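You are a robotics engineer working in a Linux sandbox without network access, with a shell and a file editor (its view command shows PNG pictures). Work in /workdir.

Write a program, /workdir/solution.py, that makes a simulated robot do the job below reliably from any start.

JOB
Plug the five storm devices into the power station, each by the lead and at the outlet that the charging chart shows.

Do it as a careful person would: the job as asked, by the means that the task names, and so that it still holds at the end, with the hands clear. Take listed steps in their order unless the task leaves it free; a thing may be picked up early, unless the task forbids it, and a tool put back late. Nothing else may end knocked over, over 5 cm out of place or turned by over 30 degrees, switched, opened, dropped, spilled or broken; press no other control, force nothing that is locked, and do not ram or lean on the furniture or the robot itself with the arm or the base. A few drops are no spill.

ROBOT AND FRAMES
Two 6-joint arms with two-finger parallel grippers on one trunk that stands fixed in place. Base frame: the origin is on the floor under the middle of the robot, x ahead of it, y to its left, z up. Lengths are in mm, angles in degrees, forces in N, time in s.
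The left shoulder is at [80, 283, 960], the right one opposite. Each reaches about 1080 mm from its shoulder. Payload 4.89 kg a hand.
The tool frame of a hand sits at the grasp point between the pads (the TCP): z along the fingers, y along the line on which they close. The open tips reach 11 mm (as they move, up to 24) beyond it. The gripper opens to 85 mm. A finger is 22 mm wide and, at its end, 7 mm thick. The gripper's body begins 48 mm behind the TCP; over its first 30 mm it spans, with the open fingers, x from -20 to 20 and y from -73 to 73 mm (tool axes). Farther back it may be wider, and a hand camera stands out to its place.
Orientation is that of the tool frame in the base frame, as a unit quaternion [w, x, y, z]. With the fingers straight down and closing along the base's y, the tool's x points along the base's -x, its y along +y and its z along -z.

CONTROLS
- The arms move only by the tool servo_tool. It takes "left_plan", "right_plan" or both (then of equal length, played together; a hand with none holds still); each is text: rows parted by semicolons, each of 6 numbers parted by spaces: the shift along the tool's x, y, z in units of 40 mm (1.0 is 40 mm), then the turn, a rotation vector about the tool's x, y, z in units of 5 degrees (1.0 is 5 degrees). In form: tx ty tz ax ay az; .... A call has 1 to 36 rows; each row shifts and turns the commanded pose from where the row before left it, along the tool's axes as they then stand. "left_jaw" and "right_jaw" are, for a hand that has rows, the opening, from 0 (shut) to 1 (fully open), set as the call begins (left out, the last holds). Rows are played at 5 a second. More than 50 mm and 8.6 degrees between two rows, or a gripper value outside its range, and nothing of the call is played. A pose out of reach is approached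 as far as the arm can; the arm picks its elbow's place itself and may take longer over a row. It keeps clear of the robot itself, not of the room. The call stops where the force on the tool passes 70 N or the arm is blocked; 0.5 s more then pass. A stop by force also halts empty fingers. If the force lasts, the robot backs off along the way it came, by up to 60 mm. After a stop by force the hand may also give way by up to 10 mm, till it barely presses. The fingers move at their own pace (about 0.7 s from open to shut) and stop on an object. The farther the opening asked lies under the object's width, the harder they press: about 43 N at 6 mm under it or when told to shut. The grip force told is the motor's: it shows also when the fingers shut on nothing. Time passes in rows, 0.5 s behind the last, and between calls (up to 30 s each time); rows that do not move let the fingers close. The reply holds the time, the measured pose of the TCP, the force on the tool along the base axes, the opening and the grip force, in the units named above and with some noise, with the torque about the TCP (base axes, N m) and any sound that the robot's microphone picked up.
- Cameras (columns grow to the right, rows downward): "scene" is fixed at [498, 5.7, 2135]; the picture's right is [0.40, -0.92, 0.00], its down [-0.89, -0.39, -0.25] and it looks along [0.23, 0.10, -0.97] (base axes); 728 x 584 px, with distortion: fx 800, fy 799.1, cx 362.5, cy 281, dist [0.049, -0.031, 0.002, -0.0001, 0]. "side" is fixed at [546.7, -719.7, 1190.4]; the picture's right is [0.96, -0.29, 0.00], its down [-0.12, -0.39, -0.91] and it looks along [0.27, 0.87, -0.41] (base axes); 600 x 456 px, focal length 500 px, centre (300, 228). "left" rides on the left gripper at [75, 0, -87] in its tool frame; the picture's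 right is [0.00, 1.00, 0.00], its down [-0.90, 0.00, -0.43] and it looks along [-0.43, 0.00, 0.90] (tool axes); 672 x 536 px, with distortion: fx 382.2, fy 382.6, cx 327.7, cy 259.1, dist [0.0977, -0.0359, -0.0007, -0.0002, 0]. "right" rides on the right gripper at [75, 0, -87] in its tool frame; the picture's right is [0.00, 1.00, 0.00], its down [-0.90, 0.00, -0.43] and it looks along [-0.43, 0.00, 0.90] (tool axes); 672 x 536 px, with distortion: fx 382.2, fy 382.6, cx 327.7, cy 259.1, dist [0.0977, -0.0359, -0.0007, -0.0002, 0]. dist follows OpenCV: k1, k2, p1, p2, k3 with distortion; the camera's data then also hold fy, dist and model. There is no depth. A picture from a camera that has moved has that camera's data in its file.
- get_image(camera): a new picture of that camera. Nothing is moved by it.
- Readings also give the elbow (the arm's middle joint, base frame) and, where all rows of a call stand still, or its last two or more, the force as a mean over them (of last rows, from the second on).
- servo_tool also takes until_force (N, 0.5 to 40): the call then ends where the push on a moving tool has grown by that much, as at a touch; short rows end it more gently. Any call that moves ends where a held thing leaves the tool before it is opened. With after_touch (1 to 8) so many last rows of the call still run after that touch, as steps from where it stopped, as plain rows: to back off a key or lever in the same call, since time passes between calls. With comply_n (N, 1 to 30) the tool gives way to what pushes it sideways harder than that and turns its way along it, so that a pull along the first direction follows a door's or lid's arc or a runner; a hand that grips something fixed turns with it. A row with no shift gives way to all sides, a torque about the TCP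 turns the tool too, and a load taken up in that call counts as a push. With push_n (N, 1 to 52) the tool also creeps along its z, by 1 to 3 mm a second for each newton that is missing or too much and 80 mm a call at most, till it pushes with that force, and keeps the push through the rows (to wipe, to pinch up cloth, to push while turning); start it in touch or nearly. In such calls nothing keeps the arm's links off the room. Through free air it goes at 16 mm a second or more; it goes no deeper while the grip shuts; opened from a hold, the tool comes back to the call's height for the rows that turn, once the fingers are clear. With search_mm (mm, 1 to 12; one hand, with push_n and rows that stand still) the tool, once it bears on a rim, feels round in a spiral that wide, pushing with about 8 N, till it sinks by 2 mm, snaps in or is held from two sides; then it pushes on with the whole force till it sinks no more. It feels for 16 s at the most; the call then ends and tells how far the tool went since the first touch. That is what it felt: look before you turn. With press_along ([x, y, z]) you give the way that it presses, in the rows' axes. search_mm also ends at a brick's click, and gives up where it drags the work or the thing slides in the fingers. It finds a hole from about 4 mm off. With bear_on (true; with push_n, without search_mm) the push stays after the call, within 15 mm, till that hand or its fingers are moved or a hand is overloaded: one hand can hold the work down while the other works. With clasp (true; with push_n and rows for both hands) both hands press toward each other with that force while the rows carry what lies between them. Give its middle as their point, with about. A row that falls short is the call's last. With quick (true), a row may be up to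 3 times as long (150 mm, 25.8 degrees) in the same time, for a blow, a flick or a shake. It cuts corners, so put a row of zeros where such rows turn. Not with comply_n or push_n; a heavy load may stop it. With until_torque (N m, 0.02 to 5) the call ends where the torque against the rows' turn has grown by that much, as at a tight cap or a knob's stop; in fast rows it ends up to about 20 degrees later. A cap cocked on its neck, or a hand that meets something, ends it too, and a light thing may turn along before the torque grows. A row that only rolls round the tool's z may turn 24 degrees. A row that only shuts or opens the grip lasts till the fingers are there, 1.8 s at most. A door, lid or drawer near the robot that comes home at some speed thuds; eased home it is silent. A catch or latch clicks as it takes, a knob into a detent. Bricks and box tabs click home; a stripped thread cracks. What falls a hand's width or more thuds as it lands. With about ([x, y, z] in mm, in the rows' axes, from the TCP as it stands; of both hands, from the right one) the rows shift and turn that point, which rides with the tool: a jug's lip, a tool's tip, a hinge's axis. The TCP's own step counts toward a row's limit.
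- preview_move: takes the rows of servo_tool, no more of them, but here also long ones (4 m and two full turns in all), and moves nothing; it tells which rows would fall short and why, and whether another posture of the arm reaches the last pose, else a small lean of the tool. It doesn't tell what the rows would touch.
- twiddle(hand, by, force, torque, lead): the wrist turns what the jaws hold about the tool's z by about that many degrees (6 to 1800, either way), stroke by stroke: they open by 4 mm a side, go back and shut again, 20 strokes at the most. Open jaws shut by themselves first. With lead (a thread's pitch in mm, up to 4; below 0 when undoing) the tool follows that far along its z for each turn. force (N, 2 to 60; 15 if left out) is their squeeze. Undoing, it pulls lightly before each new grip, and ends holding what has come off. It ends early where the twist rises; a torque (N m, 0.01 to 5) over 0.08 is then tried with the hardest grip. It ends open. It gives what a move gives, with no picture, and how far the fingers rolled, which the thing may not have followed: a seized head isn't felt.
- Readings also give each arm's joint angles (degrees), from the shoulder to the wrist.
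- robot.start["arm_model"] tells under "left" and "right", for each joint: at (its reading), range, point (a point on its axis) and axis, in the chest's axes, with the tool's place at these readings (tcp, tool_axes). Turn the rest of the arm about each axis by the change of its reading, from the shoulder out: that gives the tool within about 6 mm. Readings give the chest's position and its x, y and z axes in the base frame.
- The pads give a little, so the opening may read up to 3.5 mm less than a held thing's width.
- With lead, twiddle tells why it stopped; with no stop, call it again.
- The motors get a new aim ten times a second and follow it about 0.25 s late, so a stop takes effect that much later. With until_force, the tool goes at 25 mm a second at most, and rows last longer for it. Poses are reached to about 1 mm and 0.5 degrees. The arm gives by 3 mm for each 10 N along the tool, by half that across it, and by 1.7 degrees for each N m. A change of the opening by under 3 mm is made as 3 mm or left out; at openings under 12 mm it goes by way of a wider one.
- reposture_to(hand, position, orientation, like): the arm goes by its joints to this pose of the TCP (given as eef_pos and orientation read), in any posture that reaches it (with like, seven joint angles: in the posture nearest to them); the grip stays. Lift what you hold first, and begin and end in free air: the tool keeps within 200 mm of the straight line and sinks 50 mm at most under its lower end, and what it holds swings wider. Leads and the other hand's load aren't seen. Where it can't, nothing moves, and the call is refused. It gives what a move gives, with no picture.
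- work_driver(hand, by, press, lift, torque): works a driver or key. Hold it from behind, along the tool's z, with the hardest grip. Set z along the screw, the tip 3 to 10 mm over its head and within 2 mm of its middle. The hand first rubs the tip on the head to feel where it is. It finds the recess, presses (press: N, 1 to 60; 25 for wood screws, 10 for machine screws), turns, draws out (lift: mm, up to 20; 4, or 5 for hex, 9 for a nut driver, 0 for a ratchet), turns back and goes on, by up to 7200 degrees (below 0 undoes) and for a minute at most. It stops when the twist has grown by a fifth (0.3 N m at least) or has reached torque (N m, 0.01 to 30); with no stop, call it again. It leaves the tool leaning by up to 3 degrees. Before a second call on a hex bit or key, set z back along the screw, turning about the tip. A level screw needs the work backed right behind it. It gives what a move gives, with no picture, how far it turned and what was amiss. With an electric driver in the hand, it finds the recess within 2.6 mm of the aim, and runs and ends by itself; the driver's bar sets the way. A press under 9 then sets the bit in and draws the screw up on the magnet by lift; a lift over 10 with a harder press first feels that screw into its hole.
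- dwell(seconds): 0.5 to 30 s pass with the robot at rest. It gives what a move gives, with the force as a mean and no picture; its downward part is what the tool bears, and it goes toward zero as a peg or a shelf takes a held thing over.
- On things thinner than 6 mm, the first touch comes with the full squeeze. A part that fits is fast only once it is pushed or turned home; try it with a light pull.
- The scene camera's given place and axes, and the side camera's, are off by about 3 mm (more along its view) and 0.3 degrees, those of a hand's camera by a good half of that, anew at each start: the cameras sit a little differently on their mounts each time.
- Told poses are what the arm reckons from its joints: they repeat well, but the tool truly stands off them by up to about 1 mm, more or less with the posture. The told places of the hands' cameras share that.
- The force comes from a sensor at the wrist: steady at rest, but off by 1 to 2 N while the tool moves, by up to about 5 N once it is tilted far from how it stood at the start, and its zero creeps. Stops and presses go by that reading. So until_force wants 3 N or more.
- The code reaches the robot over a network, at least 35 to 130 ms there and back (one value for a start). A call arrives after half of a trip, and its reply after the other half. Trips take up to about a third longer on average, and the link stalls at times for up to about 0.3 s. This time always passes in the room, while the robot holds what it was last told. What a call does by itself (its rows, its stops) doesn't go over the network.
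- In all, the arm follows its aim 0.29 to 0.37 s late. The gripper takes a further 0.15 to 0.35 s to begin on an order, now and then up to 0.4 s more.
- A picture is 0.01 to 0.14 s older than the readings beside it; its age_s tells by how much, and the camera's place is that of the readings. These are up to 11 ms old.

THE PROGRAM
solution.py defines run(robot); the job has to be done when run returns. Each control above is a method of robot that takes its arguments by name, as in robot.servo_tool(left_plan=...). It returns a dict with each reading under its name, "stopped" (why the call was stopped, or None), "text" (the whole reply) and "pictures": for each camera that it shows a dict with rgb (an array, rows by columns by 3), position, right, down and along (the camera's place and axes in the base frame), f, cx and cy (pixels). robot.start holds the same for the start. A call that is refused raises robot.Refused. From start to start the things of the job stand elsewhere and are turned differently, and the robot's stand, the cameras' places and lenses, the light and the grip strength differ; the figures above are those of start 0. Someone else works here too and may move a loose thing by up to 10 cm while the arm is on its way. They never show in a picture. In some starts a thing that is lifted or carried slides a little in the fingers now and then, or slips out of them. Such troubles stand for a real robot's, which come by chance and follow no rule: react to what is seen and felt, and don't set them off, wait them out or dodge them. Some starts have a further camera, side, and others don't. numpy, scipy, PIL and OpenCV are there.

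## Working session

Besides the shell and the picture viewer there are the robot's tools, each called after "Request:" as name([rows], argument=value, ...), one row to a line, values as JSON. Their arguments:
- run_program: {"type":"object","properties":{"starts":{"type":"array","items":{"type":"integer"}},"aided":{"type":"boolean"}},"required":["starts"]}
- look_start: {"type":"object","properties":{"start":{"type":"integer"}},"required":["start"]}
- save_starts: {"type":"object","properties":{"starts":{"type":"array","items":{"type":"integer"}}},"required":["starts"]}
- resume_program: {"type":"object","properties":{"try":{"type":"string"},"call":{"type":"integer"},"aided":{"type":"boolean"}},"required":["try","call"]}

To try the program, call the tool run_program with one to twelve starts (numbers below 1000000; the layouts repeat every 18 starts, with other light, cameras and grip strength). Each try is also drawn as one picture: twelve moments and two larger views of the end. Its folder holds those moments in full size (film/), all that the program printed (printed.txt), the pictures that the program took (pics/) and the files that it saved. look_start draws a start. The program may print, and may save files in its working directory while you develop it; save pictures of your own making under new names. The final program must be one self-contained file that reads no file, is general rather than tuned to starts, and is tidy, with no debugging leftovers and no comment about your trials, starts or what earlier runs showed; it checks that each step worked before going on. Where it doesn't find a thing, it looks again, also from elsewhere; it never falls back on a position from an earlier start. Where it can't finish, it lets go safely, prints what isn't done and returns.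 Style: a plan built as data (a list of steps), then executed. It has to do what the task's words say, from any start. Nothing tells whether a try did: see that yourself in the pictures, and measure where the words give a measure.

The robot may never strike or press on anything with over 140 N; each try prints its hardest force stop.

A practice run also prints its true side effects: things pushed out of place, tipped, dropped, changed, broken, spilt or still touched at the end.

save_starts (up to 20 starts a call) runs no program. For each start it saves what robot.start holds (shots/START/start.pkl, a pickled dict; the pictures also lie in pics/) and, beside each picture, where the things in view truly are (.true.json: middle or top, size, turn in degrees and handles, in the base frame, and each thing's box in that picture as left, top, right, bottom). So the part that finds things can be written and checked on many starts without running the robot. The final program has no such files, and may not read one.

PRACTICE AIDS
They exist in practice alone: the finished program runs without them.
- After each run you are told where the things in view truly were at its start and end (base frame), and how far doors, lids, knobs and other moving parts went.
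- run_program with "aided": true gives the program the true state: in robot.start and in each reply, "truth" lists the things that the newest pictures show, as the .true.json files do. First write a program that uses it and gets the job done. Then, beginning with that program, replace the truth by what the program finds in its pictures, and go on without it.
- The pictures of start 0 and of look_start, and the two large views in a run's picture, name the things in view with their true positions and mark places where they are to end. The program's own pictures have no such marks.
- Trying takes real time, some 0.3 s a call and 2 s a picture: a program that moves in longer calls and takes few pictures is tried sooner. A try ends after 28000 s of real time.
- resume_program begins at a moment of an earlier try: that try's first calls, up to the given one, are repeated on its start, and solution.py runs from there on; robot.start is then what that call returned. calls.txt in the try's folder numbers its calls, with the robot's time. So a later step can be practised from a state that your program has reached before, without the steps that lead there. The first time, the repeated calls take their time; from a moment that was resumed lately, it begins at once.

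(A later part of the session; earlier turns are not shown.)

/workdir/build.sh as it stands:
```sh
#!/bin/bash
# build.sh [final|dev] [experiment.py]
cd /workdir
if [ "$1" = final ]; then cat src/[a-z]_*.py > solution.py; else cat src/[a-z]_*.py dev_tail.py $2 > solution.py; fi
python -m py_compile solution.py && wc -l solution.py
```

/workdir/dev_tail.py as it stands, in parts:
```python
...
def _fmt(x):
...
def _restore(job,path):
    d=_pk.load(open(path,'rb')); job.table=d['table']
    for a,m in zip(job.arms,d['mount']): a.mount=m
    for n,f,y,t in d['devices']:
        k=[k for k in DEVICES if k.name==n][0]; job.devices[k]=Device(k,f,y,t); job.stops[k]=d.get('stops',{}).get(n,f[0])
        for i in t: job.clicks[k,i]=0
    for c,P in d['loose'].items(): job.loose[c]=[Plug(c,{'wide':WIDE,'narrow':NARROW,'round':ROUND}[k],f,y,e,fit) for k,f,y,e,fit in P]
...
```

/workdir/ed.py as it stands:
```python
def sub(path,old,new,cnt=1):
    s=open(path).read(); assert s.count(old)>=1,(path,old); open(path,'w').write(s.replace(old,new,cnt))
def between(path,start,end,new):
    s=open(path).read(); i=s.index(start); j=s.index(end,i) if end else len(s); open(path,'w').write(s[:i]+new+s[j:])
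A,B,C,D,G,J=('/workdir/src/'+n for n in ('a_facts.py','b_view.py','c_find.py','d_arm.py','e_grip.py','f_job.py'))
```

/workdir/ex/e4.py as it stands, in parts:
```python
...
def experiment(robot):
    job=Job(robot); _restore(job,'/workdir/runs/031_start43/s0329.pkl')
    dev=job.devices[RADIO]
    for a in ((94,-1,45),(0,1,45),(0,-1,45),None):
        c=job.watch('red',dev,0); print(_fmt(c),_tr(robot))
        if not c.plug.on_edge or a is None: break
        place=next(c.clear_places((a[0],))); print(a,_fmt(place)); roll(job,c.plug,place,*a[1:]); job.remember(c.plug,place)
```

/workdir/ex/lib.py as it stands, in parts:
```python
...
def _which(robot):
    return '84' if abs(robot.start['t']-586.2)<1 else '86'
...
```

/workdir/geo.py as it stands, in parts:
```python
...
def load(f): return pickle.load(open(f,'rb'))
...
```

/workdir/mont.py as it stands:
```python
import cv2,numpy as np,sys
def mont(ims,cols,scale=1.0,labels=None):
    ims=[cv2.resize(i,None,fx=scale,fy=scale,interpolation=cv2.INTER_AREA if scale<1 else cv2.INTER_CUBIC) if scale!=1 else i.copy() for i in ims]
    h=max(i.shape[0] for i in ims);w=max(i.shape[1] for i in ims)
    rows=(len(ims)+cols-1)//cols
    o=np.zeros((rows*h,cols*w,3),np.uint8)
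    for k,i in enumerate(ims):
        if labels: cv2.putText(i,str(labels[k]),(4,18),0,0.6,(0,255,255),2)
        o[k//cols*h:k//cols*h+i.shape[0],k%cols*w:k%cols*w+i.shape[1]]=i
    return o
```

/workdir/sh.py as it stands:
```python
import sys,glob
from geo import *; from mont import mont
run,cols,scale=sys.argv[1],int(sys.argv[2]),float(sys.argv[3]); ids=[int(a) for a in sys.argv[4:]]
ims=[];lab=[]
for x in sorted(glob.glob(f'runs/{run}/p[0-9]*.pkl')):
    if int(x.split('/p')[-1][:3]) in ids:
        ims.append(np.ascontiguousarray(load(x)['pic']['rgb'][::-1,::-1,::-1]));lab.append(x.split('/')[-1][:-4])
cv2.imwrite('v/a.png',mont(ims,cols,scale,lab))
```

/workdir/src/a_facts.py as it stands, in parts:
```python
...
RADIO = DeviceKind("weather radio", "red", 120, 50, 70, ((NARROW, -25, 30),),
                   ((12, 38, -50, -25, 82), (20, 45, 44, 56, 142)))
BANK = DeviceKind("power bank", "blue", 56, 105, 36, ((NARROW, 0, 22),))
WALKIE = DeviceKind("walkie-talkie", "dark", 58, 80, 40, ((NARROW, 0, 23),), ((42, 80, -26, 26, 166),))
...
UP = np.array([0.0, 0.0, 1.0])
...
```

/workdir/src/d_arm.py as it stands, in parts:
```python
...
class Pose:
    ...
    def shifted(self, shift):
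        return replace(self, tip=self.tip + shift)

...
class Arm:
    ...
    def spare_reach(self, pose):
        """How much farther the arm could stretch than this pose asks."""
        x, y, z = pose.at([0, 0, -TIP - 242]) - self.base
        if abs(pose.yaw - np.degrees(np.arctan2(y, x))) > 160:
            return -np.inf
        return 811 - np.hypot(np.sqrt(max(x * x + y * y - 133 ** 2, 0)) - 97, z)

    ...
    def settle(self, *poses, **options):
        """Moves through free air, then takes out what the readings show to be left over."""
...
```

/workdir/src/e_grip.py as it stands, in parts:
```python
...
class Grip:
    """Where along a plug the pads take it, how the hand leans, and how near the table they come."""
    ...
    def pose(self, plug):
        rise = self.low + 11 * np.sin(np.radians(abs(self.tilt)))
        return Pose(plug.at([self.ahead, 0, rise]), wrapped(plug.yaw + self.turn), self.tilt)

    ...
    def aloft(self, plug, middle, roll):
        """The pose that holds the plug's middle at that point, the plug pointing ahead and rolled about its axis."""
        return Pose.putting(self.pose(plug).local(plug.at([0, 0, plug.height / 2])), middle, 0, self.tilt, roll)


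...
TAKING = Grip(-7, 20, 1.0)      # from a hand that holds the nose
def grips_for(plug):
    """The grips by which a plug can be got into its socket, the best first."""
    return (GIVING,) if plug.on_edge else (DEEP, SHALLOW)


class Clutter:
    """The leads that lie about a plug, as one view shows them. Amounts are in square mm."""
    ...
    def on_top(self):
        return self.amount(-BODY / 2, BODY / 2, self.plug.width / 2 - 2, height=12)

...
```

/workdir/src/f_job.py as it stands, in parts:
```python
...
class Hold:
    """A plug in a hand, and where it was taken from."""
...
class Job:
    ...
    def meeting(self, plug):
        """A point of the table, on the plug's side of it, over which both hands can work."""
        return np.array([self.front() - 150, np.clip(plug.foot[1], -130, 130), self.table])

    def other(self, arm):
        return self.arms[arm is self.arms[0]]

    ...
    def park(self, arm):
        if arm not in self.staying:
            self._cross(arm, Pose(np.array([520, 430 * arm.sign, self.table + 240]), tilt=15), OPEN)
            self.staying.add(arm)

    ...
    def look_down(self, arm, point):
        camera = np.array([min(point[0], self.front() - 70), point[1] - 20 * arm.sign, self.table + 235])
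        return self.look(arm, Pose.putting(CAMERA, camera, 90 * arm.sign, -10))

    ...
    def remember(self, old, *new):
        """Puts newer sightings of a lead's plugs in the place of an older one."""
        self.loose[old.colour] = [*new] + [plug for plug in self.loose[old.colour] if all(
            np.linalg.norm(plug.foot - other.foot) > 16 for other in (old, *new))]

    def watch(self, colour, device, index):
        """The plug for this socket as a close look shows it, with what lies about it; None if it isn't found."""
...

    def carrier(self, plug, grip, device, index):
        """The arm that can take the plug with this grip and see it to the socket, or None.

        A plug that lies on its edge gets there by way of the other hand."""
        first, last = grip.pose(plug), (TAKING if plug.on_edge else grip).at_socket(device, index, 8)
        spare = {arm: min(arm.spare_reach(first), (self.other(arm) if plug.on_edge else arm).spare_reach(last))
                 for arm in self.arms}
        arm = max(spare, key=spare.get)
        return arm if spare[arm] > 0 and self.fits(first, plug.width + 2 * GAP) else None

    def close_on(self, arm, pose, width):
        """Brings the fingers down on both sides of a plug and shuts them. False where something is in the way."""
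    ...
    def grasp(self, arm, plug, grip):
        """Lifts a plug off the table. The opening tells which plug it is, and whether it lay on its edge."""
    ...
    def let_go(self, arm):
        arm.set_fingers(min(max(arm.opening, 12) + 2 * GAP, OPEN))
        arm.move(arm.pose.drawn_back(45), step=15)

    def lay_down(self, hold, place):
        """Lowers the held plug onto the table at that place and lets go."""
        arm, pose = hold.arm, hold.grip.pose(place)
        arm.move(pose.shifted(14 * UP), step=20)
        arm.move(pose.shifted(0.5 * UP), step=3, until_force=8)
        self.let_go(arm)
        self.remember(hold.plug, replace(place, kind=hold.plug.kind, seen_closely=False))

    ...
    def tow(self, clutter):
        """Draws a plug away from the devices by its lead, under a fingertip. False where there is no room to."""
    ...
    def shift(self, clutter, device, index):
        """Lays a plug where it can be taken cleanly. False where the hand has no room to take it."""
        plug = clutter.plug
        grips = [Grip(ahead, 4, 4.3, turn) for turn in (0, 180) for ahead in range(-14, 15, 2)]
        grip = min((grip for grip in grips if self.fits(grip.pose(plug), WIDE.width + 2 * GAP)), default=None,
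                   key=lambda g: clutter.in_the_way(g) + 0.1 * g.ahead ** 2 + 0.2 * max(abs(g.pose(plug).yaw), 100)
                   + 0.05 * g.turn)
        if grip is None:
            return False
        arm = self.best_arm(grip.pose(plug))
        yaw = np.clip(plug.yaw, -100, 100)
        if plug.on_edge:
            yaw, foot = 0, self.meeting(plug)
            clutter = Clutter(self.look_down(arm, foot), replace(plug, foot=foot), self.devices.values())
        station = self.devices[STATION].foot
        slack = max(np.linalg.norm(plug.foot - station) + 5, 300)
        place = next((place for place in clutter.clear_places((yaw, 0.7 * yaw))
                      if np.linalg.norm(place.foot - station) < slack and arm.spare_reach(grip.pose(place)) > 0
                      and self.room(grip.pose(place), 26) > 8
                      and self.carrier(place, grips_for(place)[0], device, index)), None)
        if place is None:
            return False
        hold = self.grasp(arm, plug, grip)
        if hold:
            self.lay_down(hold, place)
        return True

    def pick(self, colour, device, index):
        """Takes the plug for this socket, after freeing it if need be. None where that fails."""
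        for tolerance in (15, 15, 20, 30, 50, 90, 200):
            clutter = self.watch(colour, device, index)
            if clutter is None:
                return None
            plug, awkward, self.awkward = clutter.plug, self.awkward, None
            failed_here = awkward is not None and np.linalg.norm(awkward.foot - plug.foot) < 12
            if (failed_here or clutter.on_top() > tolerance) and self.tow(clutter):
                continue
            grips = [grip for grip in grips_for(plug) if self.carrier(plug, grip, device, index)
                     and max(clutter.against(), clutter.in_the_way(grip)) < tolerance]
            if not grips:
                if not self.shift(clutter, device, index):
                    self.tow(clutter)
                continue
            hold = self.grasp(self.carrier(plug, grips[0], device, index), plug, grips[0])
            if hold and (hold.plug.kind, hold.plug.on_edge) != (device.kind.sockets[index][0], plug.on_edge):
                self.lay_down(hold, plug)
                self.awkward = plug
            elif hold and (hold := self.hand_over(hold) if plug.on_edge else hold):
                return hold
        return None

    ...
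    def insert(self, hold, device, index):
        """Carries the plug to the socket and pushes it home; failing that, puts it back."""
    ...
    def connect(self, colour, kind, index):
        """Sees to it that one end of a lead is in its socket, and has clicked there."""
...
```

```bash
cd /workdir; python - <<'E'
from ed import *
sub(J,'def carrier(self, plug, grip, device, index):','def carrier(self, plug, grip, device, index, margin=0):')
sub(J,'''        spare = {arm: min(arm.spare_reach(first), (self.other(arm) if plug.on_edge else arm).spare_reach(last))
                 for arm in self.arms}
''','''        pushers = self.arms[::-1] if plug.on_edge else self.arms
        spare = {arm: min(arm.spare_reach(first) - margin, pusher.spare_reach(last))
                 for arm, pusher in zip(self.arms, pushers)}
''')
sub(J,'self.carrier(place, grips_for(place)[0], device, index)), None)','self.carrier(place, grips_for(place)[0], device, index, margin=15)), None)')
E
head -3 runs/052_start84/calls.txt; tail -2 runs/052_start84/calls.txt; ls runs/031_start63/s*.pkl runs/031_start66/s*.pkl | tr '\n' ' '; for r in 031_start63 031_start66 022_start27; do grep -E "^==|EDGE" runs/$r/log.txt | grep -B1 EDGE | cut -c1-120 | head -8; done
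python - <<'E'
import sys; sys.path.insert(0,'/workdir')
from geo import *; from mont import mont
import glob
ims=[];lab=[]
for x in sorted(glob.glob('/workdir/runs/051_start84/p00[3-9]*.pkl'))[:6]:
    ims.append(np.ascontiguousarray(load(x)['pic']['rgb'][::-1,::-1,::-1]));lab.append(x.split('/')[-1][:-4])
cv2.imwrite('/workdir/v/a.png',mont(ims,3,0.66,lab))
E
```

```text
1 2.2 s servo_tool
2 4.8 s servo_tool
3 4.9 s get_image
470 851.6 s servo_tool
471 851.7 s get_image
runs/031_start63/s0107.pkl runs/031_start63/s0152.pkl runs/031_start63/s0207.pkl runs/031_start63/s0242.pkl runs/031_start63/s0276.pkl runs/031_start63/s0309.pkl runs/031_start63/s0343.pkl runs/031_start63/s0410.pkl runs/031_start63/s0444.pkl runs/031_start63/s0480.pkl runs/031_start63/s0516.pkl runs/031_start63/s0519.pkl runs/031_start63/s0521.pkl runs/031_start63/s0524.pkl runs/031_start63/s0526.pkl runs/031_start63/s0528.pkl runs/031_start63/s0530.pkl runs/031_start63/s0533.pkl runs/031_start63/s0536.pkl runs/031_start63/s0539.pkl runs/031_start66/s0109.pkl runs/031_start66/s0162.pkl runs/031_start66/s0198.pkl runs/031_start66/s0237.pkl runs/031_start66/s0275.pkl runs/031_start66/s0327.pkl runs/031_start66/s0391.pkl runs/031_start66/s0421.pkl runs/031_start66/s0455.pkl runs/031_start66/s0493.pkl runs/031_start66/s0528.pkl runs/031_start66/s0531.pkl runs/031_start66/s0533.pkl runs/031_start66/s0536.pkl runs/031_start66/s0538.pkl runs/031_start66/s0540.pkl runs/031_start66/s0542.pkl runs/031_start66/s0545.pkl runs/031_start66/s0548.pkl runs/031_start66/s0551.pkl == red weather radio 0 #343 t 614.1
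  watch  -> <red narrow EDGE [808.  319.2] 85 fit 0.83> c0/0/0/0 [#350 p55]
  grasp left <red narrow EDGE [808.  319.2] 85 fit 0.83> grip(0,4,4.3,0) -> <hold left open 9.9 F [-0.2  0.2 -0.4]> [#35
  lay_down <hold left open 20.0 F [0.8 2.2 2.5]> <red narrow EDGE [773.  314.2] 85 fit 0.83> -> None [#363 p55]
  watch  -> <red narrow EDGE [775.8 321.5] 95 fit 0.82> c0/0/0/0 [#366 p56]
  grasp left <red narrow EDGE [775.8 321.5] 95 fit 0.82> grip(0,4,4.3,0) -> <hold left open 9.9 F [ 0.   0.  -0.5]> [#37
  lay_down <hold left open 20.0 F [1.  2.1 2.4]> <red narrow EDGE [805.8 331.5] 95 fit 0.82> -> None [#379 p56]
== blue power bank 0 #327 t 553.2
  watch  -> <blue narrow EDGE [ 773.5 -284.1] -101 fit 0.84> c0/0/0/0 [#334 p52]
  grasp right <blue narrow EDGE [ 773.5 -284.1] -101 fit 0.84> grip(0,4,4.3,0) -> <hold right open 10.0 F [ 0.4  0.2 -1.
  lay_down <hold right open 20.0 F [ 0.8  0.8 -0.2]> <blue narrow EDGE [ 743.5 -274.1] -100 fit 0.84> -> None [#347 p52]
  watch  -> <blue narrow EDGE [ 743.8 -282.9] -112 fit 0.81> c0/0/0/0 [#350 p53]
  grasp right <blue narrow EDGE [ 743.8 -282.9] -112 fit 0.81> grip(0,4,4.3,0) -> <hold right open 10.0 F [ 0.7  0.  -0.
  lay_down <hold right open 20.0 F [ 0.8  0.7 -0.5]> <blue narrow EDGE [ 778.8 -282.9] -100 fit 0.81> -> None [#364 p53]
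== blue power bank 0 #435 t 838.9
  watch  -> <blue narrow EDGE [ 710.5 -303.3] -58 fit 0.85>  [#440 p65]
  grasp right <blue narrow EDGE [ 710.5 -303.3] -58 fit 0.85> grip(0,4,4.3,0) -> <hold right open 9.9 F [-0.7  0.5  0.2]
  lay_down <hold right open 20.0 F [-0.6  0.5 -0.2]> <blue narrow EDGE [ 740.5 -288.3] -58 fit 0.85> -> None [#451 p65]
  shift <blue narrow EDGE [ 710.5 -303.3] -58 fit 0.85> <clutter top 0 against 0 deep 0 shallow 0> <power bank [ 867.8 -
  watch  -> <blue narrow EDGE [ 737.6 -288.5] -44 fit 0.86>  [#454 p66]
  grasp right <blue narrow EDGE [ 737.6 -288.5] -44 fit 0.86> grip(0,4,4.3,0) -> <hold right open 9.9 F [-1.   0.7  0.7]
  lay_down <hold right open 20.0 F [-0.6  0.5 -0.4]> <blue narrow EDGE [ 717.6 -313.5] -44 fit 0.86> -> None [#465 p66]
```

View /workdir/v/a.png

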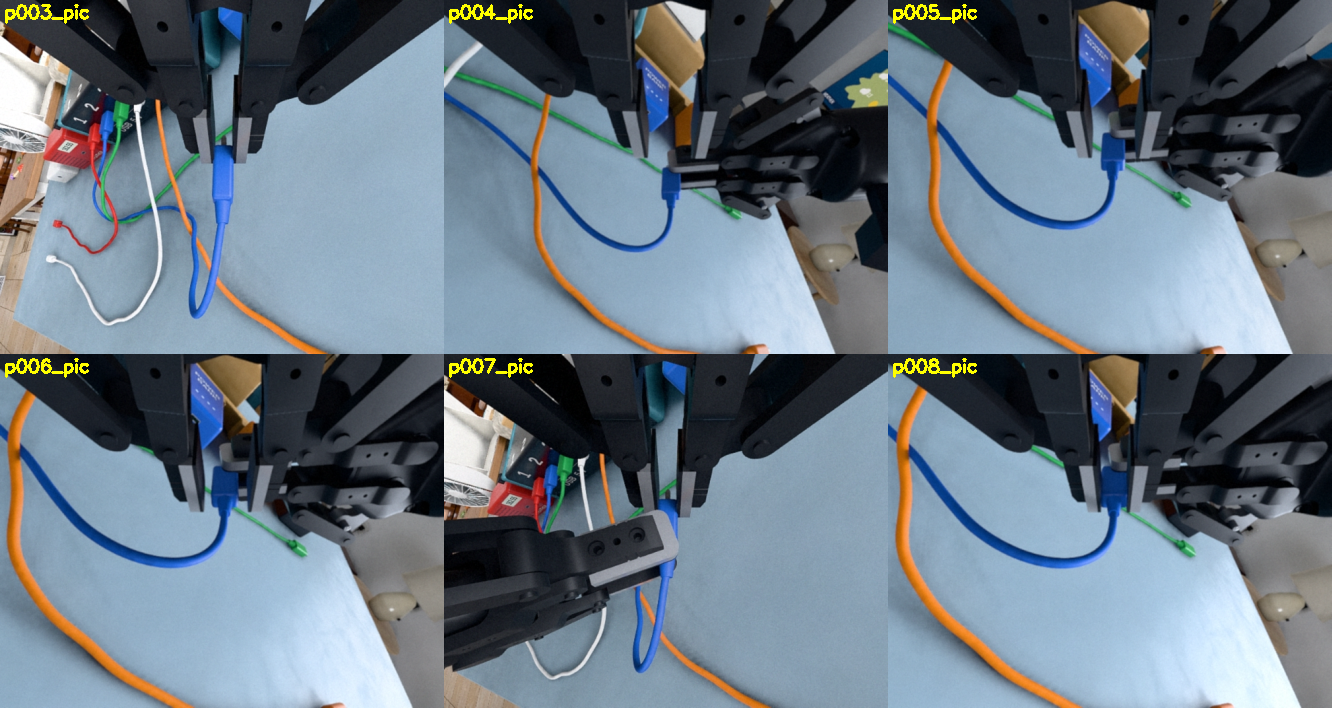

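```bash
cd /workdir; grep -E "^==" runs/031_start43/log.txt | sed -n 6,8p; cat > ex/e11.py <<'E'
def experiment(robot):
    t=robot.start['t']; job=Job(robot)
    if abs(t-614.1)<0.3: _restore(job,'/workdir/runs/031_start63/s0343.pkl'); todo=[('red',RADIO)]
    elif abs(t-553.2)<0.3: _restore(job,'/workdir/runs/031_start66/s0327.pkl'); todo=[('blue',BANK)]
    elif abs(t-734.5)<0.3:
        _restore(job,'/workdir/runs/052_start84/s0083.pkl'); todo=[('green',WALKIE)]
        c=job.watch('green',job.devices[WALKIE],0); plug=c.plug; L,R=job.arms
        grip=Grip(17,-6,1.0); h=job.grasp(R,plug,Grip(0,4,1.0)); mid=replace(plug,foot=np.array([760,-380,job.table]),yaw=-30); job.lay_down(h,mid)
        plug=job.watch('green',job.devices[WALKIE],0).plug
        given=job.grasp(R,plug,grip); foot=np.array([700,-240,job.table])
        taken=Hold(L,replace(plug,foot=foot,yaw=0,on_edge=True),TAKING)
        offer,take=(h.grip.aloft(h.plug,foot+60*UP,-45*h.arm.sign) for h in (given,taken))
        R.settle(R.pose.shifted(30*UP),offer,step=15); job.staying.add(R); job.close_on(L,take,10); job.staying.discard(R); job.let_go(R); job.park(R)
        job.remember(plug,taken.plug); job.lay_down(taken,taken.plug)
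        plug=job.watch('green',job.devices[WALKIE],0).plug; print(_fmt(plug))
        h=job.grasp(R,plug,Grip(0,4,4.3)); job.lay_down(h,replace(plug,foot=np.array([810,-440,job.table]),yaw=-85))
    else: _restore(job,'/workdir/runs/031_start43/s0329.pkl'); todo=[('red',RADIO)]
    for colour,kind in todo: print(job.connect(colour,kind,0))
E
./build.sh dev "ex/lib.py ex/e11.py"; ls runs/052_start84/s*.pkl
```

```text
== blue power bank 0 #295 t 517.6
== red weather radio 0 #329 t 571.4
== green walkie-talkie 0 #441 t 768.6
1510 solution.py
runs/052_start84/s0000.pkl
runs/052_start84/s0083.pkl
runs/052_start84/s0119.pkl
```

Request:
resume_program(try="031_start43", call=329)

```text
start 43: the program ran to its end; ended at 756 s after 105 calls; force stops 0; side effects: none; picture: runs/054_start43/film.png
truly, at the start (base frame, mm): red lead middle [784.0, 82.0, 742.0]; red wide plug middle [776.0, -160.0, 745.0], turned 178.0 degrees; red narrow plug middle [791.0, 322.0, 745.0], turned -2.0 degrees; blue lead middle [804.0, -123.0, 742.0]; blue wide plug middle [812.0, 148.0, 745.0], turned -2.0 degrees; blue narrow plug middle [795.0, -393.0, 745.0], turned 178.0 degrees; green lead middle [749.0, -177.0, 742.0]; green wide plug middle [701.0, 119.0, 745.0], turned 9.0 degrees; green narrow plug middle [794.0, -472.0, 745.0], turned -170.0 degrees; white lead middle [666.0, 3.0, 742.0]; white round plug middle [642.0, -298.0, 746.0], turned 175.0 degrees; white round plug middle [692.0, 303.0, 746.0], turned -5.0 degrees; orange lead middle [728.0, -158.0, 743.0]; orange round plug middle [775.0, 56.0, 746.0], turned -7.0 degrees; orange round plug middle [707.0, -376.0, 746.0], turned 178.0 degrees; searchlight middle [877.0, -288.0, 794.0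], turned -89.0 degrees
truly, at the end (base frame, mm): red lead middle [791.0, 77.0, 762.0]; red wide plug middle [856.0, 64.0, 786.0], turned -89.0 degrees; red narrow plug middle [855.0, 170.0, 770.0], turned -90.0 degrees; blue lead middle [738.0, -131.0, 752.0]; blue wide plug middle [856.0, 23.0, 786.0], turned -90.0 degrees; blue narrow plug middle [855.0, -202.0, 762.0], turned -90.0 degrees; green lead middle [726.0, -189.0, 748.0]; green wide plug middle [856.0, -19.0, 786.0], turned -90.0 degrees; green narrow plug middle [790.0, -446.0, 745.0], turned -171.0 degrees; white lead middle [677.0, 28.0, 750.0]; white round plug middle [857.0, -62.0, 786.0], turned -90.0 degrees; white round plug middle [690.0, 283.0, 746.0], turned -17.0 degrees; orange lead middle [709.0, -179.0, 754.0]; orange round plug middle [857.0, -103.0, 786.0], turned -90.0 degrees; orange round plug middle [709.0, -365.0, 746.0], turned -161.0 degrees; weather radio middle [896.0, 195.0, 810.0], turned -90.0 degrees
True
connected 1 {'tow': '1', 'shift': '1', 'hand_over': '1', 'grasp': '111', 'push': '01'} t 756.2 pics 10 wall 217
```

Request:
resume_program(try="031_start63", call=343)

```text
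start 63: the program ran to its end; ended at 710 s after 51 calls; force stops 0; side effects: none; picture: runs/055_start63/film.png
truly, at the start (base frame, mm): red lead middle [815.0, 150.0, 742.0]; red wide plug middle [769.0, -80.0, 746.0], turned 151.0 degrees; red narrow plug middle [834.0, 388.0, 745.0], turned -7.0 degrees; blue lead middle [770.0, -54.0, 743.0]; blue wide plug middle [834.0, 209.0, 746.0], turned -12.0 degrees; blue narrow plug middle [723.0, -318.0, 745.0], turned 168.0 degrees; green lead middle [802.0, -194.0, 742.0]; green wide plug middle [771.0, 105.0, 745.0], turned 0.0 degrees; green narrow plug middle [836.0, -493.0, 745.0], turned -174.0 degrees; white lead middle [706.0, 126.0, 742.0]; white round plug middle [718.0, -176.0, 746.0], turned -178.0 degrees; white round plug middle [695.0, 428.0, 746.0], turned 2.0 degrees; orange lead middle [646.0, -134.0, 742.0]; orange round plug middle [613.0, 85.0, 746.0], turned 9.0 degrees; orange round plug middle [680.0, -353.0, 746.0], turned -171.0 degrees; searchlight middle [899.0, -286.0, 794.0], turned -80.0 degrees
truly, at the end (base frame, mm): red lead middle [751.0, 68.0, 762.0]; red wide plug middle [856.0, 52.0, 786.0], turned -89.0 degrees; red narrow plug middle [855.0, 158.0, 770.0], turned 90.0 degrees; blue lead middle [733.0, -94.0, 762.0]; blue wide plug middle [856.0, 10.0, 786.0], turned -90.0 degrees; blue narrow plug middle [855.0, -202.0, 762.0], turned -89.0 degrees; green lead middle [744.0, -207.0, 749.0]; green wide plug middle [856.0, -32.0, 786.0], turned -91.0 degrees; green narrow plug middle [832.0, -462.0, 745.0], turned -166.0 degrees; white lead middle [701.0, 110.0, 751.0]; white round plug middle [855.0, -74.0, 786.0], turned -90.0 degrees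; white round plug middle [695.0, 395.0, 746.0], turned -2.0 degrees; orange lead middle [680.0, -171.0, 753.0]; orange round plug middle [857.0, -116.0, 786.0], turned -90.0 degrees; orange round plug middle [670.0, -324.0, 746.0], turned -140.0 degrees; weather radio middle [896.0, 183.0, 810.0], turned -90.0 degrees
True
connected 1 {'hand_over': '1', 'grasp': '1', 'push': '1'} t 709.3 pics 5 wall 125
```

Request:
resume_program(try="031_start66", call=327)

```text
start 66: the program ran to its end; ended at 669 s after 69 calls; force stops 0; side effects: none; picture: runs/056_start66/film.png
truly, at the start (base frame, mm): red lead middle [773.0, 125.0, 742.0]; red wide plug middle [772.0, -116.0, 745.0], turned 180.0 degrees; red narrow plug middle [775.0, 365.0, 745.0], turned 0.0 degrees; blue lead middle [802.0, -64.0, 743.0]; blue wide plug middle [819.0, 206.0, 745.0], turned -4.0 degrees; blue narrow plug middle [781.0, -333.0, 745.0], turned 175.0 degrees; green lead middle [802.0, -110.0, 742.0]; green wide plug middle [764.0, 189.0, 748.0], turned 10.0 degrees; green narrow plug middle [834.0, -408.0, 745.0], turned -173.0 degrees; white lead middle [678.0, 56.0, 742.0]; white round plug middle [650.0, -244.0, 746.0], turned 176.0 degrees; white round plug middle [708.0, 356.0, 746.0], turned -6.0 degrees; orange lead middle [637.0, -174.0, 742.0]; orange round plug middle [626.0, 48.0, 746.0], turned 3.0 degrees; orange round plug middle [653.0, -395.0, 746.0], turned -175.0 degrees; weather radio middle [873.0, 199.0, 810.0], turned -87.0 degrees
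truly, at the end (base frame, mm): red lead middle [743.0, 144.0, 752.0]; red wide plug middle [856.0, 72.0, 786.0], turned -89.0 degrees; red narrow plug middle [775.0, 350.0, 745.0], turned -13.0 degrees; blue lead middle [759.0, -32.0, 755.0]; blue wide plug middle [856.0, 31.0, 786.0], turned -91.0 degrees; blue narrow plug middle [855.0, -193.0, 762.0], turned -90.0 degrees; green lead middle [774.0, -127.0, 750.0]; green wide plug middle [856.0, -11.0, 786.0], turned -91.0 degrees; green narrow plug middle [834.0, -393.0, 745.0], turned -174.0 degrees; white lead middle [684.0, 74.0, 749.0]; white round plug middle [857.0, -54.0, 786.0], turned -90.0 degrees; white round plug middle [705.0, 332.0, 746.0], turned -8.0 degrees; orange lead middle [683.0, -148.0, 752.0]; orange round plug middle [857.0, -95.0, 786.0], turned -90.0 degrees; orange round plug middle [650.0, -319.0, 746.0], turned -162.0 degrees; power bank middle [923.0, -194.0, 758.0], turned -90.0 degrees
True
connected 1 {'shift': '1', 'hand_over': '1', 'grasp': '11', 'push': '1'} t 668.6 pics 7 wall 190
```

Request:
resume_program(try="052_start84", call=397)

```text
start 84: the program ran to its end; ended at 794 s after 34 calls; force stops 0; side effects: none; picture: runs/057_start84/film.png
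truly, at the start (base frame, mm): red lead middle [773.0, 125.0, 742.0]; red wide plug middle [772.0, -116.0, 745.0], turned 180.0 degrees; red narrow plug middle [775.0, 365.0, 745.0], turned 0.0 degrees; blue lead middle [802.0, -64.0, 743.0]; blue wide plug middle [819.0, 206.0, 745.0], turned -4.0 degrees; blue narrow plug middle [781.0, -333.0, 745.0], turned 175.0 degrees; green lead middle [802.0, -110.0, 742.0]; green wide plug middle [764.0, 189.0, 748.0], turned 10.0 degrees; green narrow plug middle [834.0, -408.0, 745.0], turned -173.0 degrees; white lead middle [678.0, 56.0, 742.0]; white round plug middle [650.0, -244.0, 746.0], turned 176.0 degrees; white round plug middle [708.0, 356.0, 746.0], turned -6.0 degrees; orange lead middle [637.0, -174.0, 742.0]; orange round plug middle [626.0, 48.0, 746.0], turned 3.0 degrees; orange round plug middle [653.0, -395.0, 746.0], turned -175.0 degrees; battery fan middle [891.0, 335.0, 821.0], turned -84.0 degrees
truly, at the end (base frame, mm): red lead middle [738.0, 107.0, 758.0]; red wide plug middle [856.0, 71.0, 786.0], turned -89.0 degrees; red narrow plug middle [855.0, 174.0, 770.0], turned -90.0 degrees; blue lead middle [737.0, -9.0, 753.0]; blue wide plug middle [856.0, 29.0, 786.0], turned -91.0 degrees; blue narrow plug middle [731.0, -222.0, 747.0], turned -129.0 degrees; green lead middle [775.0, -126.0, 750.0]; green wide plug middle [856.0, -12.0, 786.0], turned -91.0 degrees; green narrow plug middle [834.0, -393.0, 745.0], turned -173.0 degrees; white lead middle [687.0, 70.0, 749.0]; white round plug middle [857.0, -55.0, 786.0], turned -90.0 degrees; white round plug middle [705.0, 332.0, 746.0], turned -8.0 degrees; orange lead middle [699.0, -177.0, 757.0]; orange round plug middle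 [857.0, -97.0, 786.0], turned -90.0 degrees; orange round plug middle [650.0, -366.0, 746.0], turned -178.0 degrees; weather radio middle [896.0, 200.0, 810.0], turned -90.0 degrees
True
connected 1 {'grasp': '1', 'push': '1'} t 793.6 pics 5 wall 71
```

```bash
cd /workdir; for r in $(ls runs | grep -E '^05[4-7]_'); do echo $r; python lg.py $r | cut -c1-180 | head -30; done
```

```text
054_start43
== red weather radio 0 #0 t 571.4
 watch -> <red narrow EDGE [782.8 306.4] 94 f0.85> c0/0/0/0 [#5 p2]
 grasp left grip(0,4,4.3,0) -> 9.9 [#15 p3]
 shift -> True [#19 p3]
 watch -> <red narrow [704. 180.2] 46 f0.75> c0/0/0/0 [#24 p5]
 grasp left grip(-4,15,1.0,0.0) -> 9.9 [#31 p5]
 watch -> <red narrow [702.4 183.3] 50 f0.74> c0/0/0/0 [#38 p6]
 tow -> True [#46 p6]
 watch -> <red narrow EDGE [681.1 147.2] 72 f0.86> c0/0/0/0 [#49 p7]
 grasp right grip(17,-6,4.3,0.0) -> 9.9 [#60 p7]
 hand_over <hold right open 85.3 F [-0.4 0.6 -0.4]> -> <hold left open 13.9 F [1.3 0.6 1.9]> [#76 p7]
 bring -> [#81 p8]
 843.1(-5,2,2) 843.1(-9,2,3) 843.0(-16,2,4) 843.1(-23,3,3)
 843.8(-3,1,2) 844.9(-5,2,2) 845.4(-9,1,2) 847.8(-9,2,2) 849.2(-9,1,1)* 849.3(-19,2,2)
 press_home -> clicked [#99 p9]

055_start63
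== red weather radio 0 #0 t 614.2
 watch -> <red narrow EDGE [808.1 318.9] 85 f0.82> c0/0/0/0 [#7 p3]
 grasp left grip(17,-6,4.3,0.0) -> 9.9 [#17 p3]
 hand_over <hold left open 85.3 F [0.7 0.6 0.4]> -> <hold right open 13.9 F [1.2 -2.3 1.3]> [#31 p3]
 bring -> [#34 p4]
 844.0(-4,-0,1) 845.0(-6,-2,1) 845.8(-9,-2,1) 848.6(-9,-3,2)* 850.1(-13,-3,1)
 press_home -> clicked [#44 p4]

056_start66
== blue power bank 0 #0 t 553.2
 watch -> <blue narrow EDGE [773.6 -284.4] -101 f0.84> c0/0/0/0 [#8 p3]
 grasp right grip(0,4,4.3,0) -> 10.0 [#20 p4]
 shift -> True [#24 p4]
 watch -> <blue narrow EDGE [717.4 -108.1] -8 f0.71> c0/0/0/0 [#27 p5]
 grasp left grip(17,-6,4.3,0.0) -> 10.0 [#38 p5]
 hand_over <hold left open 85.3 F [0.1 -0.5 -0.9]> -> <hold right open 14.0 F [-0.3 0.7 0.2]> [#49 p5]
 bring -> [#54 p6]
 844.7(-4,0,1) 845.5(-8,-0,1) 846.3(-12,0,1) 849.0(-8,-1,0)* 850.3(-14,-2,2)
 press_home -> clicked [#63 p6]

057_start84
== red weather radio 0 #0 t 735.3
 watch -> <red narrow [775.9 353.3] 77 f0.81> c0/0/0/0 [#7 p3]
 grasp left grip(-4,15,1.0,0.0) -> 14.0 [#15 p3]
 bring -> [#18 p4]
 846.6(-3,0,1) 847.1(-10,1,4) 847.9(-10,0,3) 849.7(-12,2,3) 849.8(-18,2,4) 852.7(-15,2,4)* 852.6(-24,3,6)
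 press_home -> clicked [#28 p4]
```

```bash
cd /workdir; python - <<'E'
from ed import *
sub(J,'''            if (failed_here or clutter.on_top() > tolerance) and self.tow(clutter):
''','''            if failed_here and awkward.on_edge != plug.on_edge:     # the fingers know better than the picture
                plug = clutter.plug = replace(plug, on_edge=awkward.on_edge)
            elif (failed_here or clutter.on_top() > tolerance) and self.tow(clutter):
''')
sub(J,'''                self.lay_down(hold, plug)
                self.awkward = plug
''','''                self.lay_down(hold, plug)
                self.awkward = hold.plug
''')
sub('/workdir/ex/e11.py',"abs(t-734.5)<0.3","abs(t-586.2)<1")
sub('/workdir/ex/e11.py',"'/workdir/runs/052_start84/s0083.pkl'","'/workdir/ex/st84.pkl'")
E
./build.sh dev "ex/lib.py ex/e11.py"
```

```text
1512 solution.py
```

Request:
resume_program(try="040_start84", call=314)

```text
start 84: the program ran to its end; ended at 765 s after 96 calls; force stops 0; side effects: none; picture: runs/058_start84/film.png
truly, at the start (base frame, mm): red lead middle [773.0, 125.0, 742.0]; red wide plug middle [772.0, -116.0, 745.0], turned 180.0 degrees; red narrow plug middle [775.0, 365.0, 745.0], turned 0.0 degrees; blue lead middle [802.0, -64.0, 743.0]; blue wide plug middle [819.0, 206.0, 745.0], turned -4.0 degrees; blue narrow plug middle [781.0, -333.0, 745.0], turned 175.0 degrees; green lead middle [802.0, -110.0, 742.0]; green wide plug middle [764.0, 189.0, 748.0], turned 10.0 degrees; green narrow plug middle [834.0, -408.0, 745.0], turned -173.0 degrees; white lead middle [678.0, 56.0, 742.0]; white round plug middle [650.0, -244.0, 746.0], turned 176.0 degrees; white round plug middle [708.0, 356.0, 746.0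], turned -6.0 degrees; orange lead middle [637.0, -174.0, 742.0]; orange round plug middle [626.0, 48.0, 746.0], turned 3.0 degrees; orange round plug middle [653.0, -395.0, 746.0], turned -175.0 degrees; battery fan middle [891.0, 335.0, 821.0], turned -84.0 degrees
truly, at the end (base frame, mm): red lead middle [750.0, 132.0, 752.0]; red wide plug middle [856.0, 71.0, 786.0], turned -89.0 degrees; red narrow plug middle [772.0, 341.0, 745.0], turned -15.0 degrees; blue lead middle [753.0, -100.0, 749.0]; blue wide plug middle [856.0, 29.0, 786.0], turned -90.0 degrees; blue narrow plug middle [738.0, -355.0, 745.0], turned 177.0 degrees; green lead middle [763.0, -165.0, 752.0]; green wide plug middle [856.0, -12.0, 786.0], turned -91.0 degrees; green narrow plug middle [855.0, -390.0, 763.0], turned -89.0 degrees; white lead middle [688.0, 70.0, 749.0]; white round plug middle [857.0, -55.0, 786.0], turned -90.0 degrees; white round plug middle [705.0, 332.0, 746.0], turned -8.0 degrees; orange lead middle [689.0, -186.0, 752.0]; orange round plug middle [857.0, -97.0, 786.0], turned -90.0 degrees; orange round plug middle [649.0, -374.0, 746.0], turned -166.0 degrees; walkie-talkie middle [911.0, -389.0, 823.0], turned -90.0 degrees
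<green narrow [ 698.6 -240.5] 26 fit 0.80>
True
connected 1 {'grasp': '1111', 'push': '1'} t 765.2 pics 7 wall 248
```

Request:
resume_program(try="031_start43", call=329)

```text
start 43: the program ran to its end; ended at 774 s after 120 calls; force stops 0; side effects: none; picture: runs/059_start43/film.png
truly, at the start (base frame, mm): red lead middle [784.0, 82.0, 742.0]; red wide plug middle [776.0, -160.0, 745.0], turned 178.0 degrees; red narrow plug middle [791.0, 322.0, 745.0], turned -2.0 degrees; blue lead middle [804.0, -123.0, 742.0]; blue wide plug middle [812.0, 148.0, 745.0], turned -2.0 degrees; blue narrow plug middle [795.0, -393.0, 745.0], turned 178.0 degrees; green lead middle [749.0, -177.0, 742.0]; green wide plug middle [701.0, 119.0, 745.0], turned 9.0 degrees; green narrow plug middle [794.0, -472.0, 745.0], turned -170.0 degrees; white lead middle [666.0, 3.0, 742.0]; white round plug middle [642.0, -298.0, 746.0], turned 175.0 degrees; white round plug middle [692.0, 303.0, 746.0], turned -5.0 degrees; orange lead middle [728.0, -158.0, 743.0]; orange round plug middle [775.0, 56.0, 746.0], turned -7.0 degrees; orange round plug middle [707.0, -376.0, 746.0], turned 178.0 degrees; searchlight middle [877.0, -288.0, 794.0], turned -89.0 degrees
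truly, at the end (base frame, mm): red lead middle [756.0, 50.0, 763.0]; red wide plug middle [856.0, 64.0, 786.0], turned -89.0 degrees; red narrow plug middle [720.0, 151.0, 748.0], turned 102.0 degrees; blue lead middle [738.0, -132.0, 752.0]; blue wide plug middle [856.0, 23.0, 786.0], turned -90.0 degrees; blue narrow plug middle [855.0, -202.0, 762.0], turned -90.0 degrees; green lead middle [726.0, -189.0, 748.0]; green wide plug middle [856.0, -19.0, 786.0], turned -90.0 degrees; green narrow plug middle [790.0, -446.0, 745.0], turned -171.0 degrees; white lead middle [677.0, 28.0, 750.0]; white round plug middle [857.0, -62.0, 786.0], turned -90.0 degrees; white round plug middle [690.0, 283.0, 746.0], turned -17.0 degrees; orange lead middle [709.0, -179.0, 754.0]; orange round plug middle [857.0, -103.0, 786.0], turned -90.0 degrees; orange round plug middle [709.0, -365.0, 746.0], turned -161.0 degrees; weather radio middle [896.0, 195.0, 810.0], turned -90.0 degrees
False
connected 0 {'shift': '1111', 'grasp': '1111111'} t 773.5 pics 15 wall 224
```

```bash
cd /workdir; for r in $(ls runs | grep -E '^05[89]_'); do echo $r; python lg.py $r | cut -c1-180 | head -40; done
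```

```text
058_start84
 watch -> <green narrow [834.8 -393.6] -83 f0.88> c0/0/0/0 [#4 p1]
 grasp right grip(0,4,1.0,0.0) -> 14.0 [#12 p1]
 watch -> <green narrow [769.7 -393.3] -48 f0.87> c0/0/0/0 [#19 p2]
 grasp right grip(17,-6,1.0,0.0) -> 14.0 [#28 p2]
 watch -> <green narrow [698.6 -240.5] 26 f0.80> c0/0/0/0 [#51 p3]
 grasp right grip(0,4,4.3,0.0) -> 15.0 [#59 p3]
== green walkie-talkie 0 #63 t 710.9
 watch -> <green narrow [810.6 -438.1] -72 f0.88> c0/0/0/0 [#69 p5]
 grasp right grip(-4,15,1.0,0.0) -> 14.0 [#78 p5]
 bring -> [#80 p6]
 845.7(-2,0,1) 847.1(-5,1,1) 848.2(-8,2,1) 849.1(-12,1,3) 850.1(-14,1,3) 853.1(-12,2,2)* 853.1(-20,3,4)
 press_home -> clicked [#90 p6]

059_start43
== red weather radio 0 #0 t 571.4
 watch -> <red narrow EDGE [782.8 306.3] 94 f0.85> c0/0/0/0 [#5 p2]
 grasp left grip(0,4,4.3,0) -> 9.9 [#16 p3]
 shift -> True [#20 p3]
 watch -> <red narrow [703.7 178.4] 44 f0.79> c0/0/0/0 [#25 p5]
 grasp left grip(-4,15,1.0,0.0) -> 9.9 [#32 p5]
 watch -> <red narrow [702.5 181.4] 48 f0.78> c0/0/0/0 [#39 p6]
 grasp left grip(0,4,4.3,0) -> 9.9 [#49 p7]
 shift -> True [#53 p7]
 watch -> <red narrow [709.8 168.2] 32 f0.78> c0/0/0/0 [#58 p9]
 grasp left grip(-4,15,1.0,0.0) -> 9.9 [#65 p9]
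 watch -> <red narrow [708.4 172.1] 36 f0.78> c0/0/0/0 [#72 p10]
 grasp left grip(0,4,4.3,0) -> 9.9 [#81 p11]
 shift -> True [#85 p11]
 watch -> <red narrow [710.2 161.2] 28 f0.77> c0/0/0/0 [#90 p13]
 grasp left grip(-4,15,1.0,0.0) -> 9.9 [#97 p13]
 watch -> <red narrow [708.5 165.7] 32 f0.77> c0/0/0/0 [#104 p14]
 grasp left grip(0,4,4.3,0) -> 9.9 [#116 p15]
 shift -> True [#120 p15]
 connect -> False [#120 p15]
```

```bash
cd /workdir; grep lay_down runs/059_start43/log.txt | cut -c1-130; python sh.py 059_start43 3 0.66 3 4 5 6 7 9
```

```text
  lay_down <hold left open 20.1 F [-0.5  0.1 -0.1]> <red narrow EDGE [715.9 130. ] 0 fit 0.85> -> None [#20 p3]
  lay_down <hold left open 19.7 F [-0.6  0.7  0.1]> <red narrow [703.7 178.4] 44 fit 0.79> -> None [#36 p5]
  lay_down <hold left open 20.1 F [-0.3  0.3  0.2]> <red narrow EDGE [715.9 135. ] 0 fit 0.78> -> None [#53 p7]
  lay_down <hold left open 19.7 F [-0.3  0.  -0.4]> <red narrow [709.8 168.2] 32 fit 0.78> -> None [#69 p9]
  lay_down <hold left open 20.1 F [-0.5  0.2 -0.4]> <red narrow EDGE [715.9 130. ] 0 fit 0.78> -> None [#85 p11]
  lay_down <hold left open 19.7 F [-0.2  0.3  0. ]> <red narrow [710.2 161.2] 28 fit 0.77> -> None [#101 p13]
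  lay_down <hold left open 20.1 F [-0.2  0.1  0. ]> <red narrow EDGE [725.9 130. ] 0 fit 0.77> -> None [#120 p15]
```

View /workdir/v/a.png

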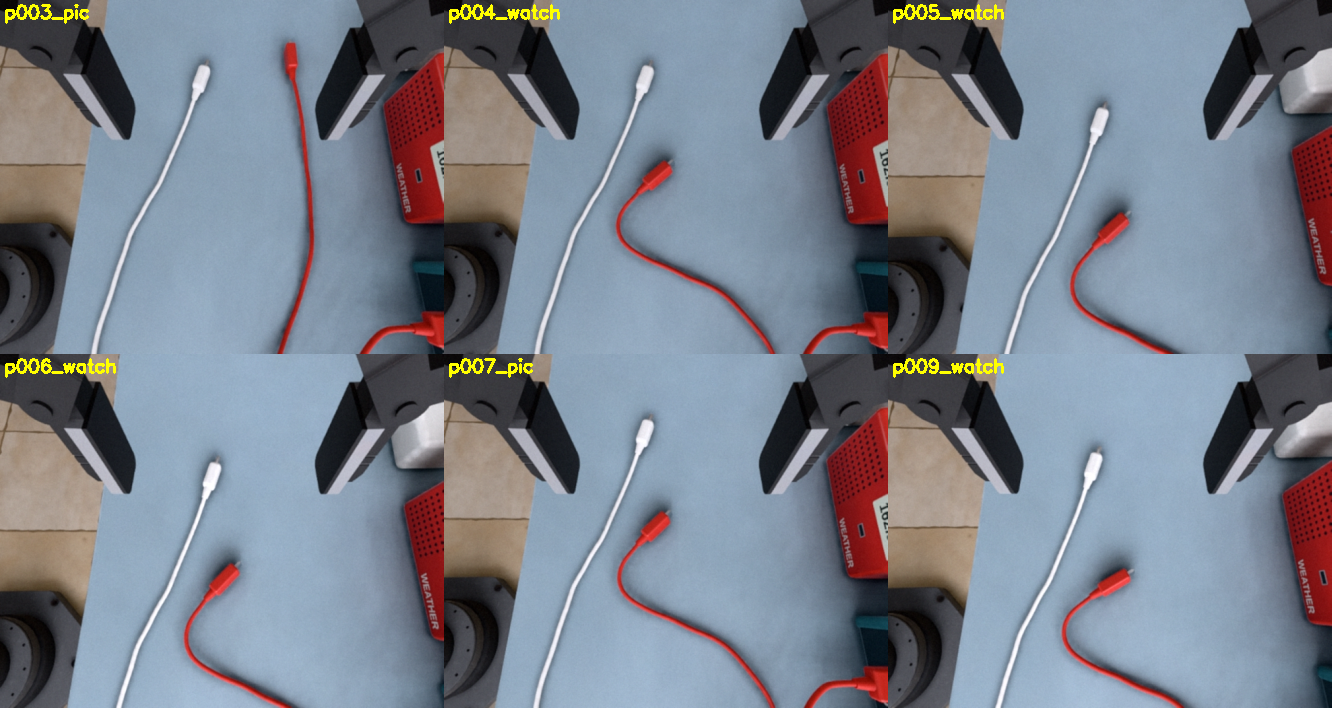

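```bash
cd /workdir; python - <<'E'
from ed import *
sub(J,'np.clip(plug.foot[1], -130, 130)','np.clip(plug.foot[1], -80, 80)')
between(J,'        yaw = np.clip(plug.yaw, -100, 100)','        station = self','''        yaw, margin = np.clip(plug.yaw, -100, 100), 0
        if plug.on_edge:        # both hands have to reach it, even if its lead springs back
            yaw, margin, foot = 0, 45, self.meeting(plug)
            clutter = Clutter(self.look_down(arm, foot), replace(plug, foot=foot), self.devices.values())
''')
sub(J,'device, index, margin=15)), None)','device, index, margin)), None)')
E
cat > ex/e11.py <<'E'
def experiment(robot):
    t=robot.start['t']; job=Job(robot)
    if abs(t-553.2)<1: _restore(job,'/workdir/runs/031_start66/s0327.pkl'); todo=[('blue',BANK)]
    elif abs(t-571.4)<1: _restore(job,'/workdir/runs/031_start43/s0329.pkl'); todo=[('red',RADIO)]
    else: _restore(job,f'/workdir/ex/st{_which(robot)}.pkl'); todo=[('blue',BANK)]
    for colour,kind in todo: print(job.connect(colour,kind,0))
E
./build.sh dev "ex/lib.py ex/e11.py"
```

```text
1500 solution.py
```

Request:
resume_program(try="031_start43", call=329)

```text
start 43: the program ran to its end; ended at 716 s after 81 calls; force stops 0; side effects: none; picture: runs/060_start43/film.png
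truly, at the start (base frame, mm): red lead middle [784.0, 82.0, 742.0]; red wide plug middle [776.0, -160.0, 745.0], turned 178.0 degrees; red narrow plug middle [791.0, 322.0, 745.0], turned -2.0 degrees; blue lead middle [804.0, -123.0, 742.0]; blue wide plug middle [812.0, 148.0, 745.0], turned -2.0 degrees; blue narrow plug middle [795.0, -393.0, 745.0], turned 178.0 degrees; green lead middle [749.0, -177.0, 742.0]; green wide plug middle [701.0, 119.0, 745.0], turned 9.0 degrees; green narrow plug middle [794.0, -472.0, 745.0], turned -170.0 degrees; white lead middle [666.0, 3.0, 742.0]; white round plug middle [642.0, -298.0, 746.0], turned 175.0 degrees; white round plug middle [692.0, 303.0, 746.0], turned -5.0 degrees; orange lead middle [728.0, -158.0, 743.0]; orange round plug middle [775.0, 56.0, 746.0], turned -7.0 degrees; orange round plug middle [707.0, -376.0, 746.0], turned 178.0 degrees; searchlight middle [877.0, -288.0, 794.0], turned -89.0 degrees
truly, at the end (base frame, mm): red lead middle [798.0, 71.0, 759.0]; red wide plug middle [856.0, 64.0, 786.0], turned -89.0 degrees; red narrow plug middle [855.0, 170.0, 771.0], turned -90.0 degrees; blue lead middle [738.0, -131.0, 752.0]; blue wide plug middle [856.0, 23.0, 786.0], turned -90.0 degrees; blue narrow plug middle [855.0, -202.0, 762.0], turned -90.0 degrees; green lead middle [726.0, -189.0, 748.0]; green wide plug middle [856.0, -19.0, 786.0], turned -90.0 degrees; green narrow plug middle [790.0, -446.0, 745.0], turned -171.0 degrees; white lead middle [677.0, 28.0, 750.0]; white round plug middle [857.0, -62.0, 786.0], turned -90.0 degrees; white round plug middle [690.0, 283.0, 746.0], turned -17.0 degrees; orange lead middle [709.0, -179.0, 754.0]; orange round plug middle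 [857.0, -103.0, 786.0], turned -90.0 degrees; orange round plug middle [709.0, -365.0, 746.0], turned -161.0 degrees; weather radio middle [896.0, 195.0, 810.0], turned -90.0 degrees
True
connected 1 {'shift': '1', 'hand_over': '1', 'grasp': '111', 'push': '1'} t 716.1 pics 8 wall 181
```

Request:
resume_program(try="040_start84", call=314)

```text
start 84: the program ran to its end; ended at 736 s after 83 calls; force stops 0; side effects: none; picture: runs/061_start84/film.png
truly, at the start (base frame, mm): red lead middle [773.0, 125.0, 742.0]; red wide plug middle [772.0, -116.0, 745.0], turned 180.0 degrees; red narrow plug middle [775.0, 365.0, 745.0], turned 0.0 degrees; blue lead middle [802.0, -64.0, 743.0]; blue wide plug middle [819.0, 206.0, 745.0], turned -4.0 degrees; blue narrow plug middle [781.0, -333.0, 745.0], turned 175.0 degrees; green lead middle [802.0, -110.0, 742.0]; green wide plug middle [764.0, 189.0, 748.0], turned 10.0 degrees; green narrow plug middle [834.0, -408.0, 745.0], turned -173.0 degrees; white lead middle [678.0, 56.0, 742.0]; white round plug middle [650.0, -244.0, 746.0], turned 176.0 degrees; white round plug middle [708.0, 356.0, 746.0], turned -6.0 degrees; orange lead middle [637.0, -174.0, 742.0]; orange round plug middle [626.0, 48.0, 746.0], turned 3.0 degrees; orange round plug middle [653.0, -395.0, 746.0], turned -175.0 degrees; battery fan middle [891.0, 335.0, 821.0], turned -84.0 degrees
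truly, at the end (base frame, mm): red lead middle [743.0, 145.0, 752.0]; red wide plug middle [856.0, 71.0, 786.0], turned -89.0 degrees; red narrow plug middle [775.0, 352.0, 745.0], turned -13.0 degrees; blue lead middle [758.0, -38.0, 755.0]; blue wide plug middle [856.0, 29.0, 786.0], turned -91.0 degrees; blue narrow plug middle [855.0, -194.0, 763.0], turned -90.0 degrees; green lead middle [774.0, -126.0, 750.0]; green wide plug middle [856.0, -12.0, 786.0], turned -91.0 degrees; green narrow plug middle [834.0, -392.0, 745.0], turned -173.0 degrees; white lead middle [684.0, 74.0, 749.0]; white round plug middle [857.0, -55.0, 786.0], turned -90.0 degrees; white round plug middle [705.0, 332.0, 746.0], turned -8.0 degrees; orange lead middle [683.0, -143.0, 752.0]; orange round plug middle [857.0, -96.0, 786.0], turned -91.0 degrees; orange round plug middle [650.0, -313.0, 746.0], turned -164.0 degrees; power bank middle [923.0, -194.0, 758.0], turned -90.0 degrees
True
connected 1 {'shift': '11', 'hand_over': '1', 'grasp': '111', 'push': '1'} t 736.2 pics 8 wall 272
```

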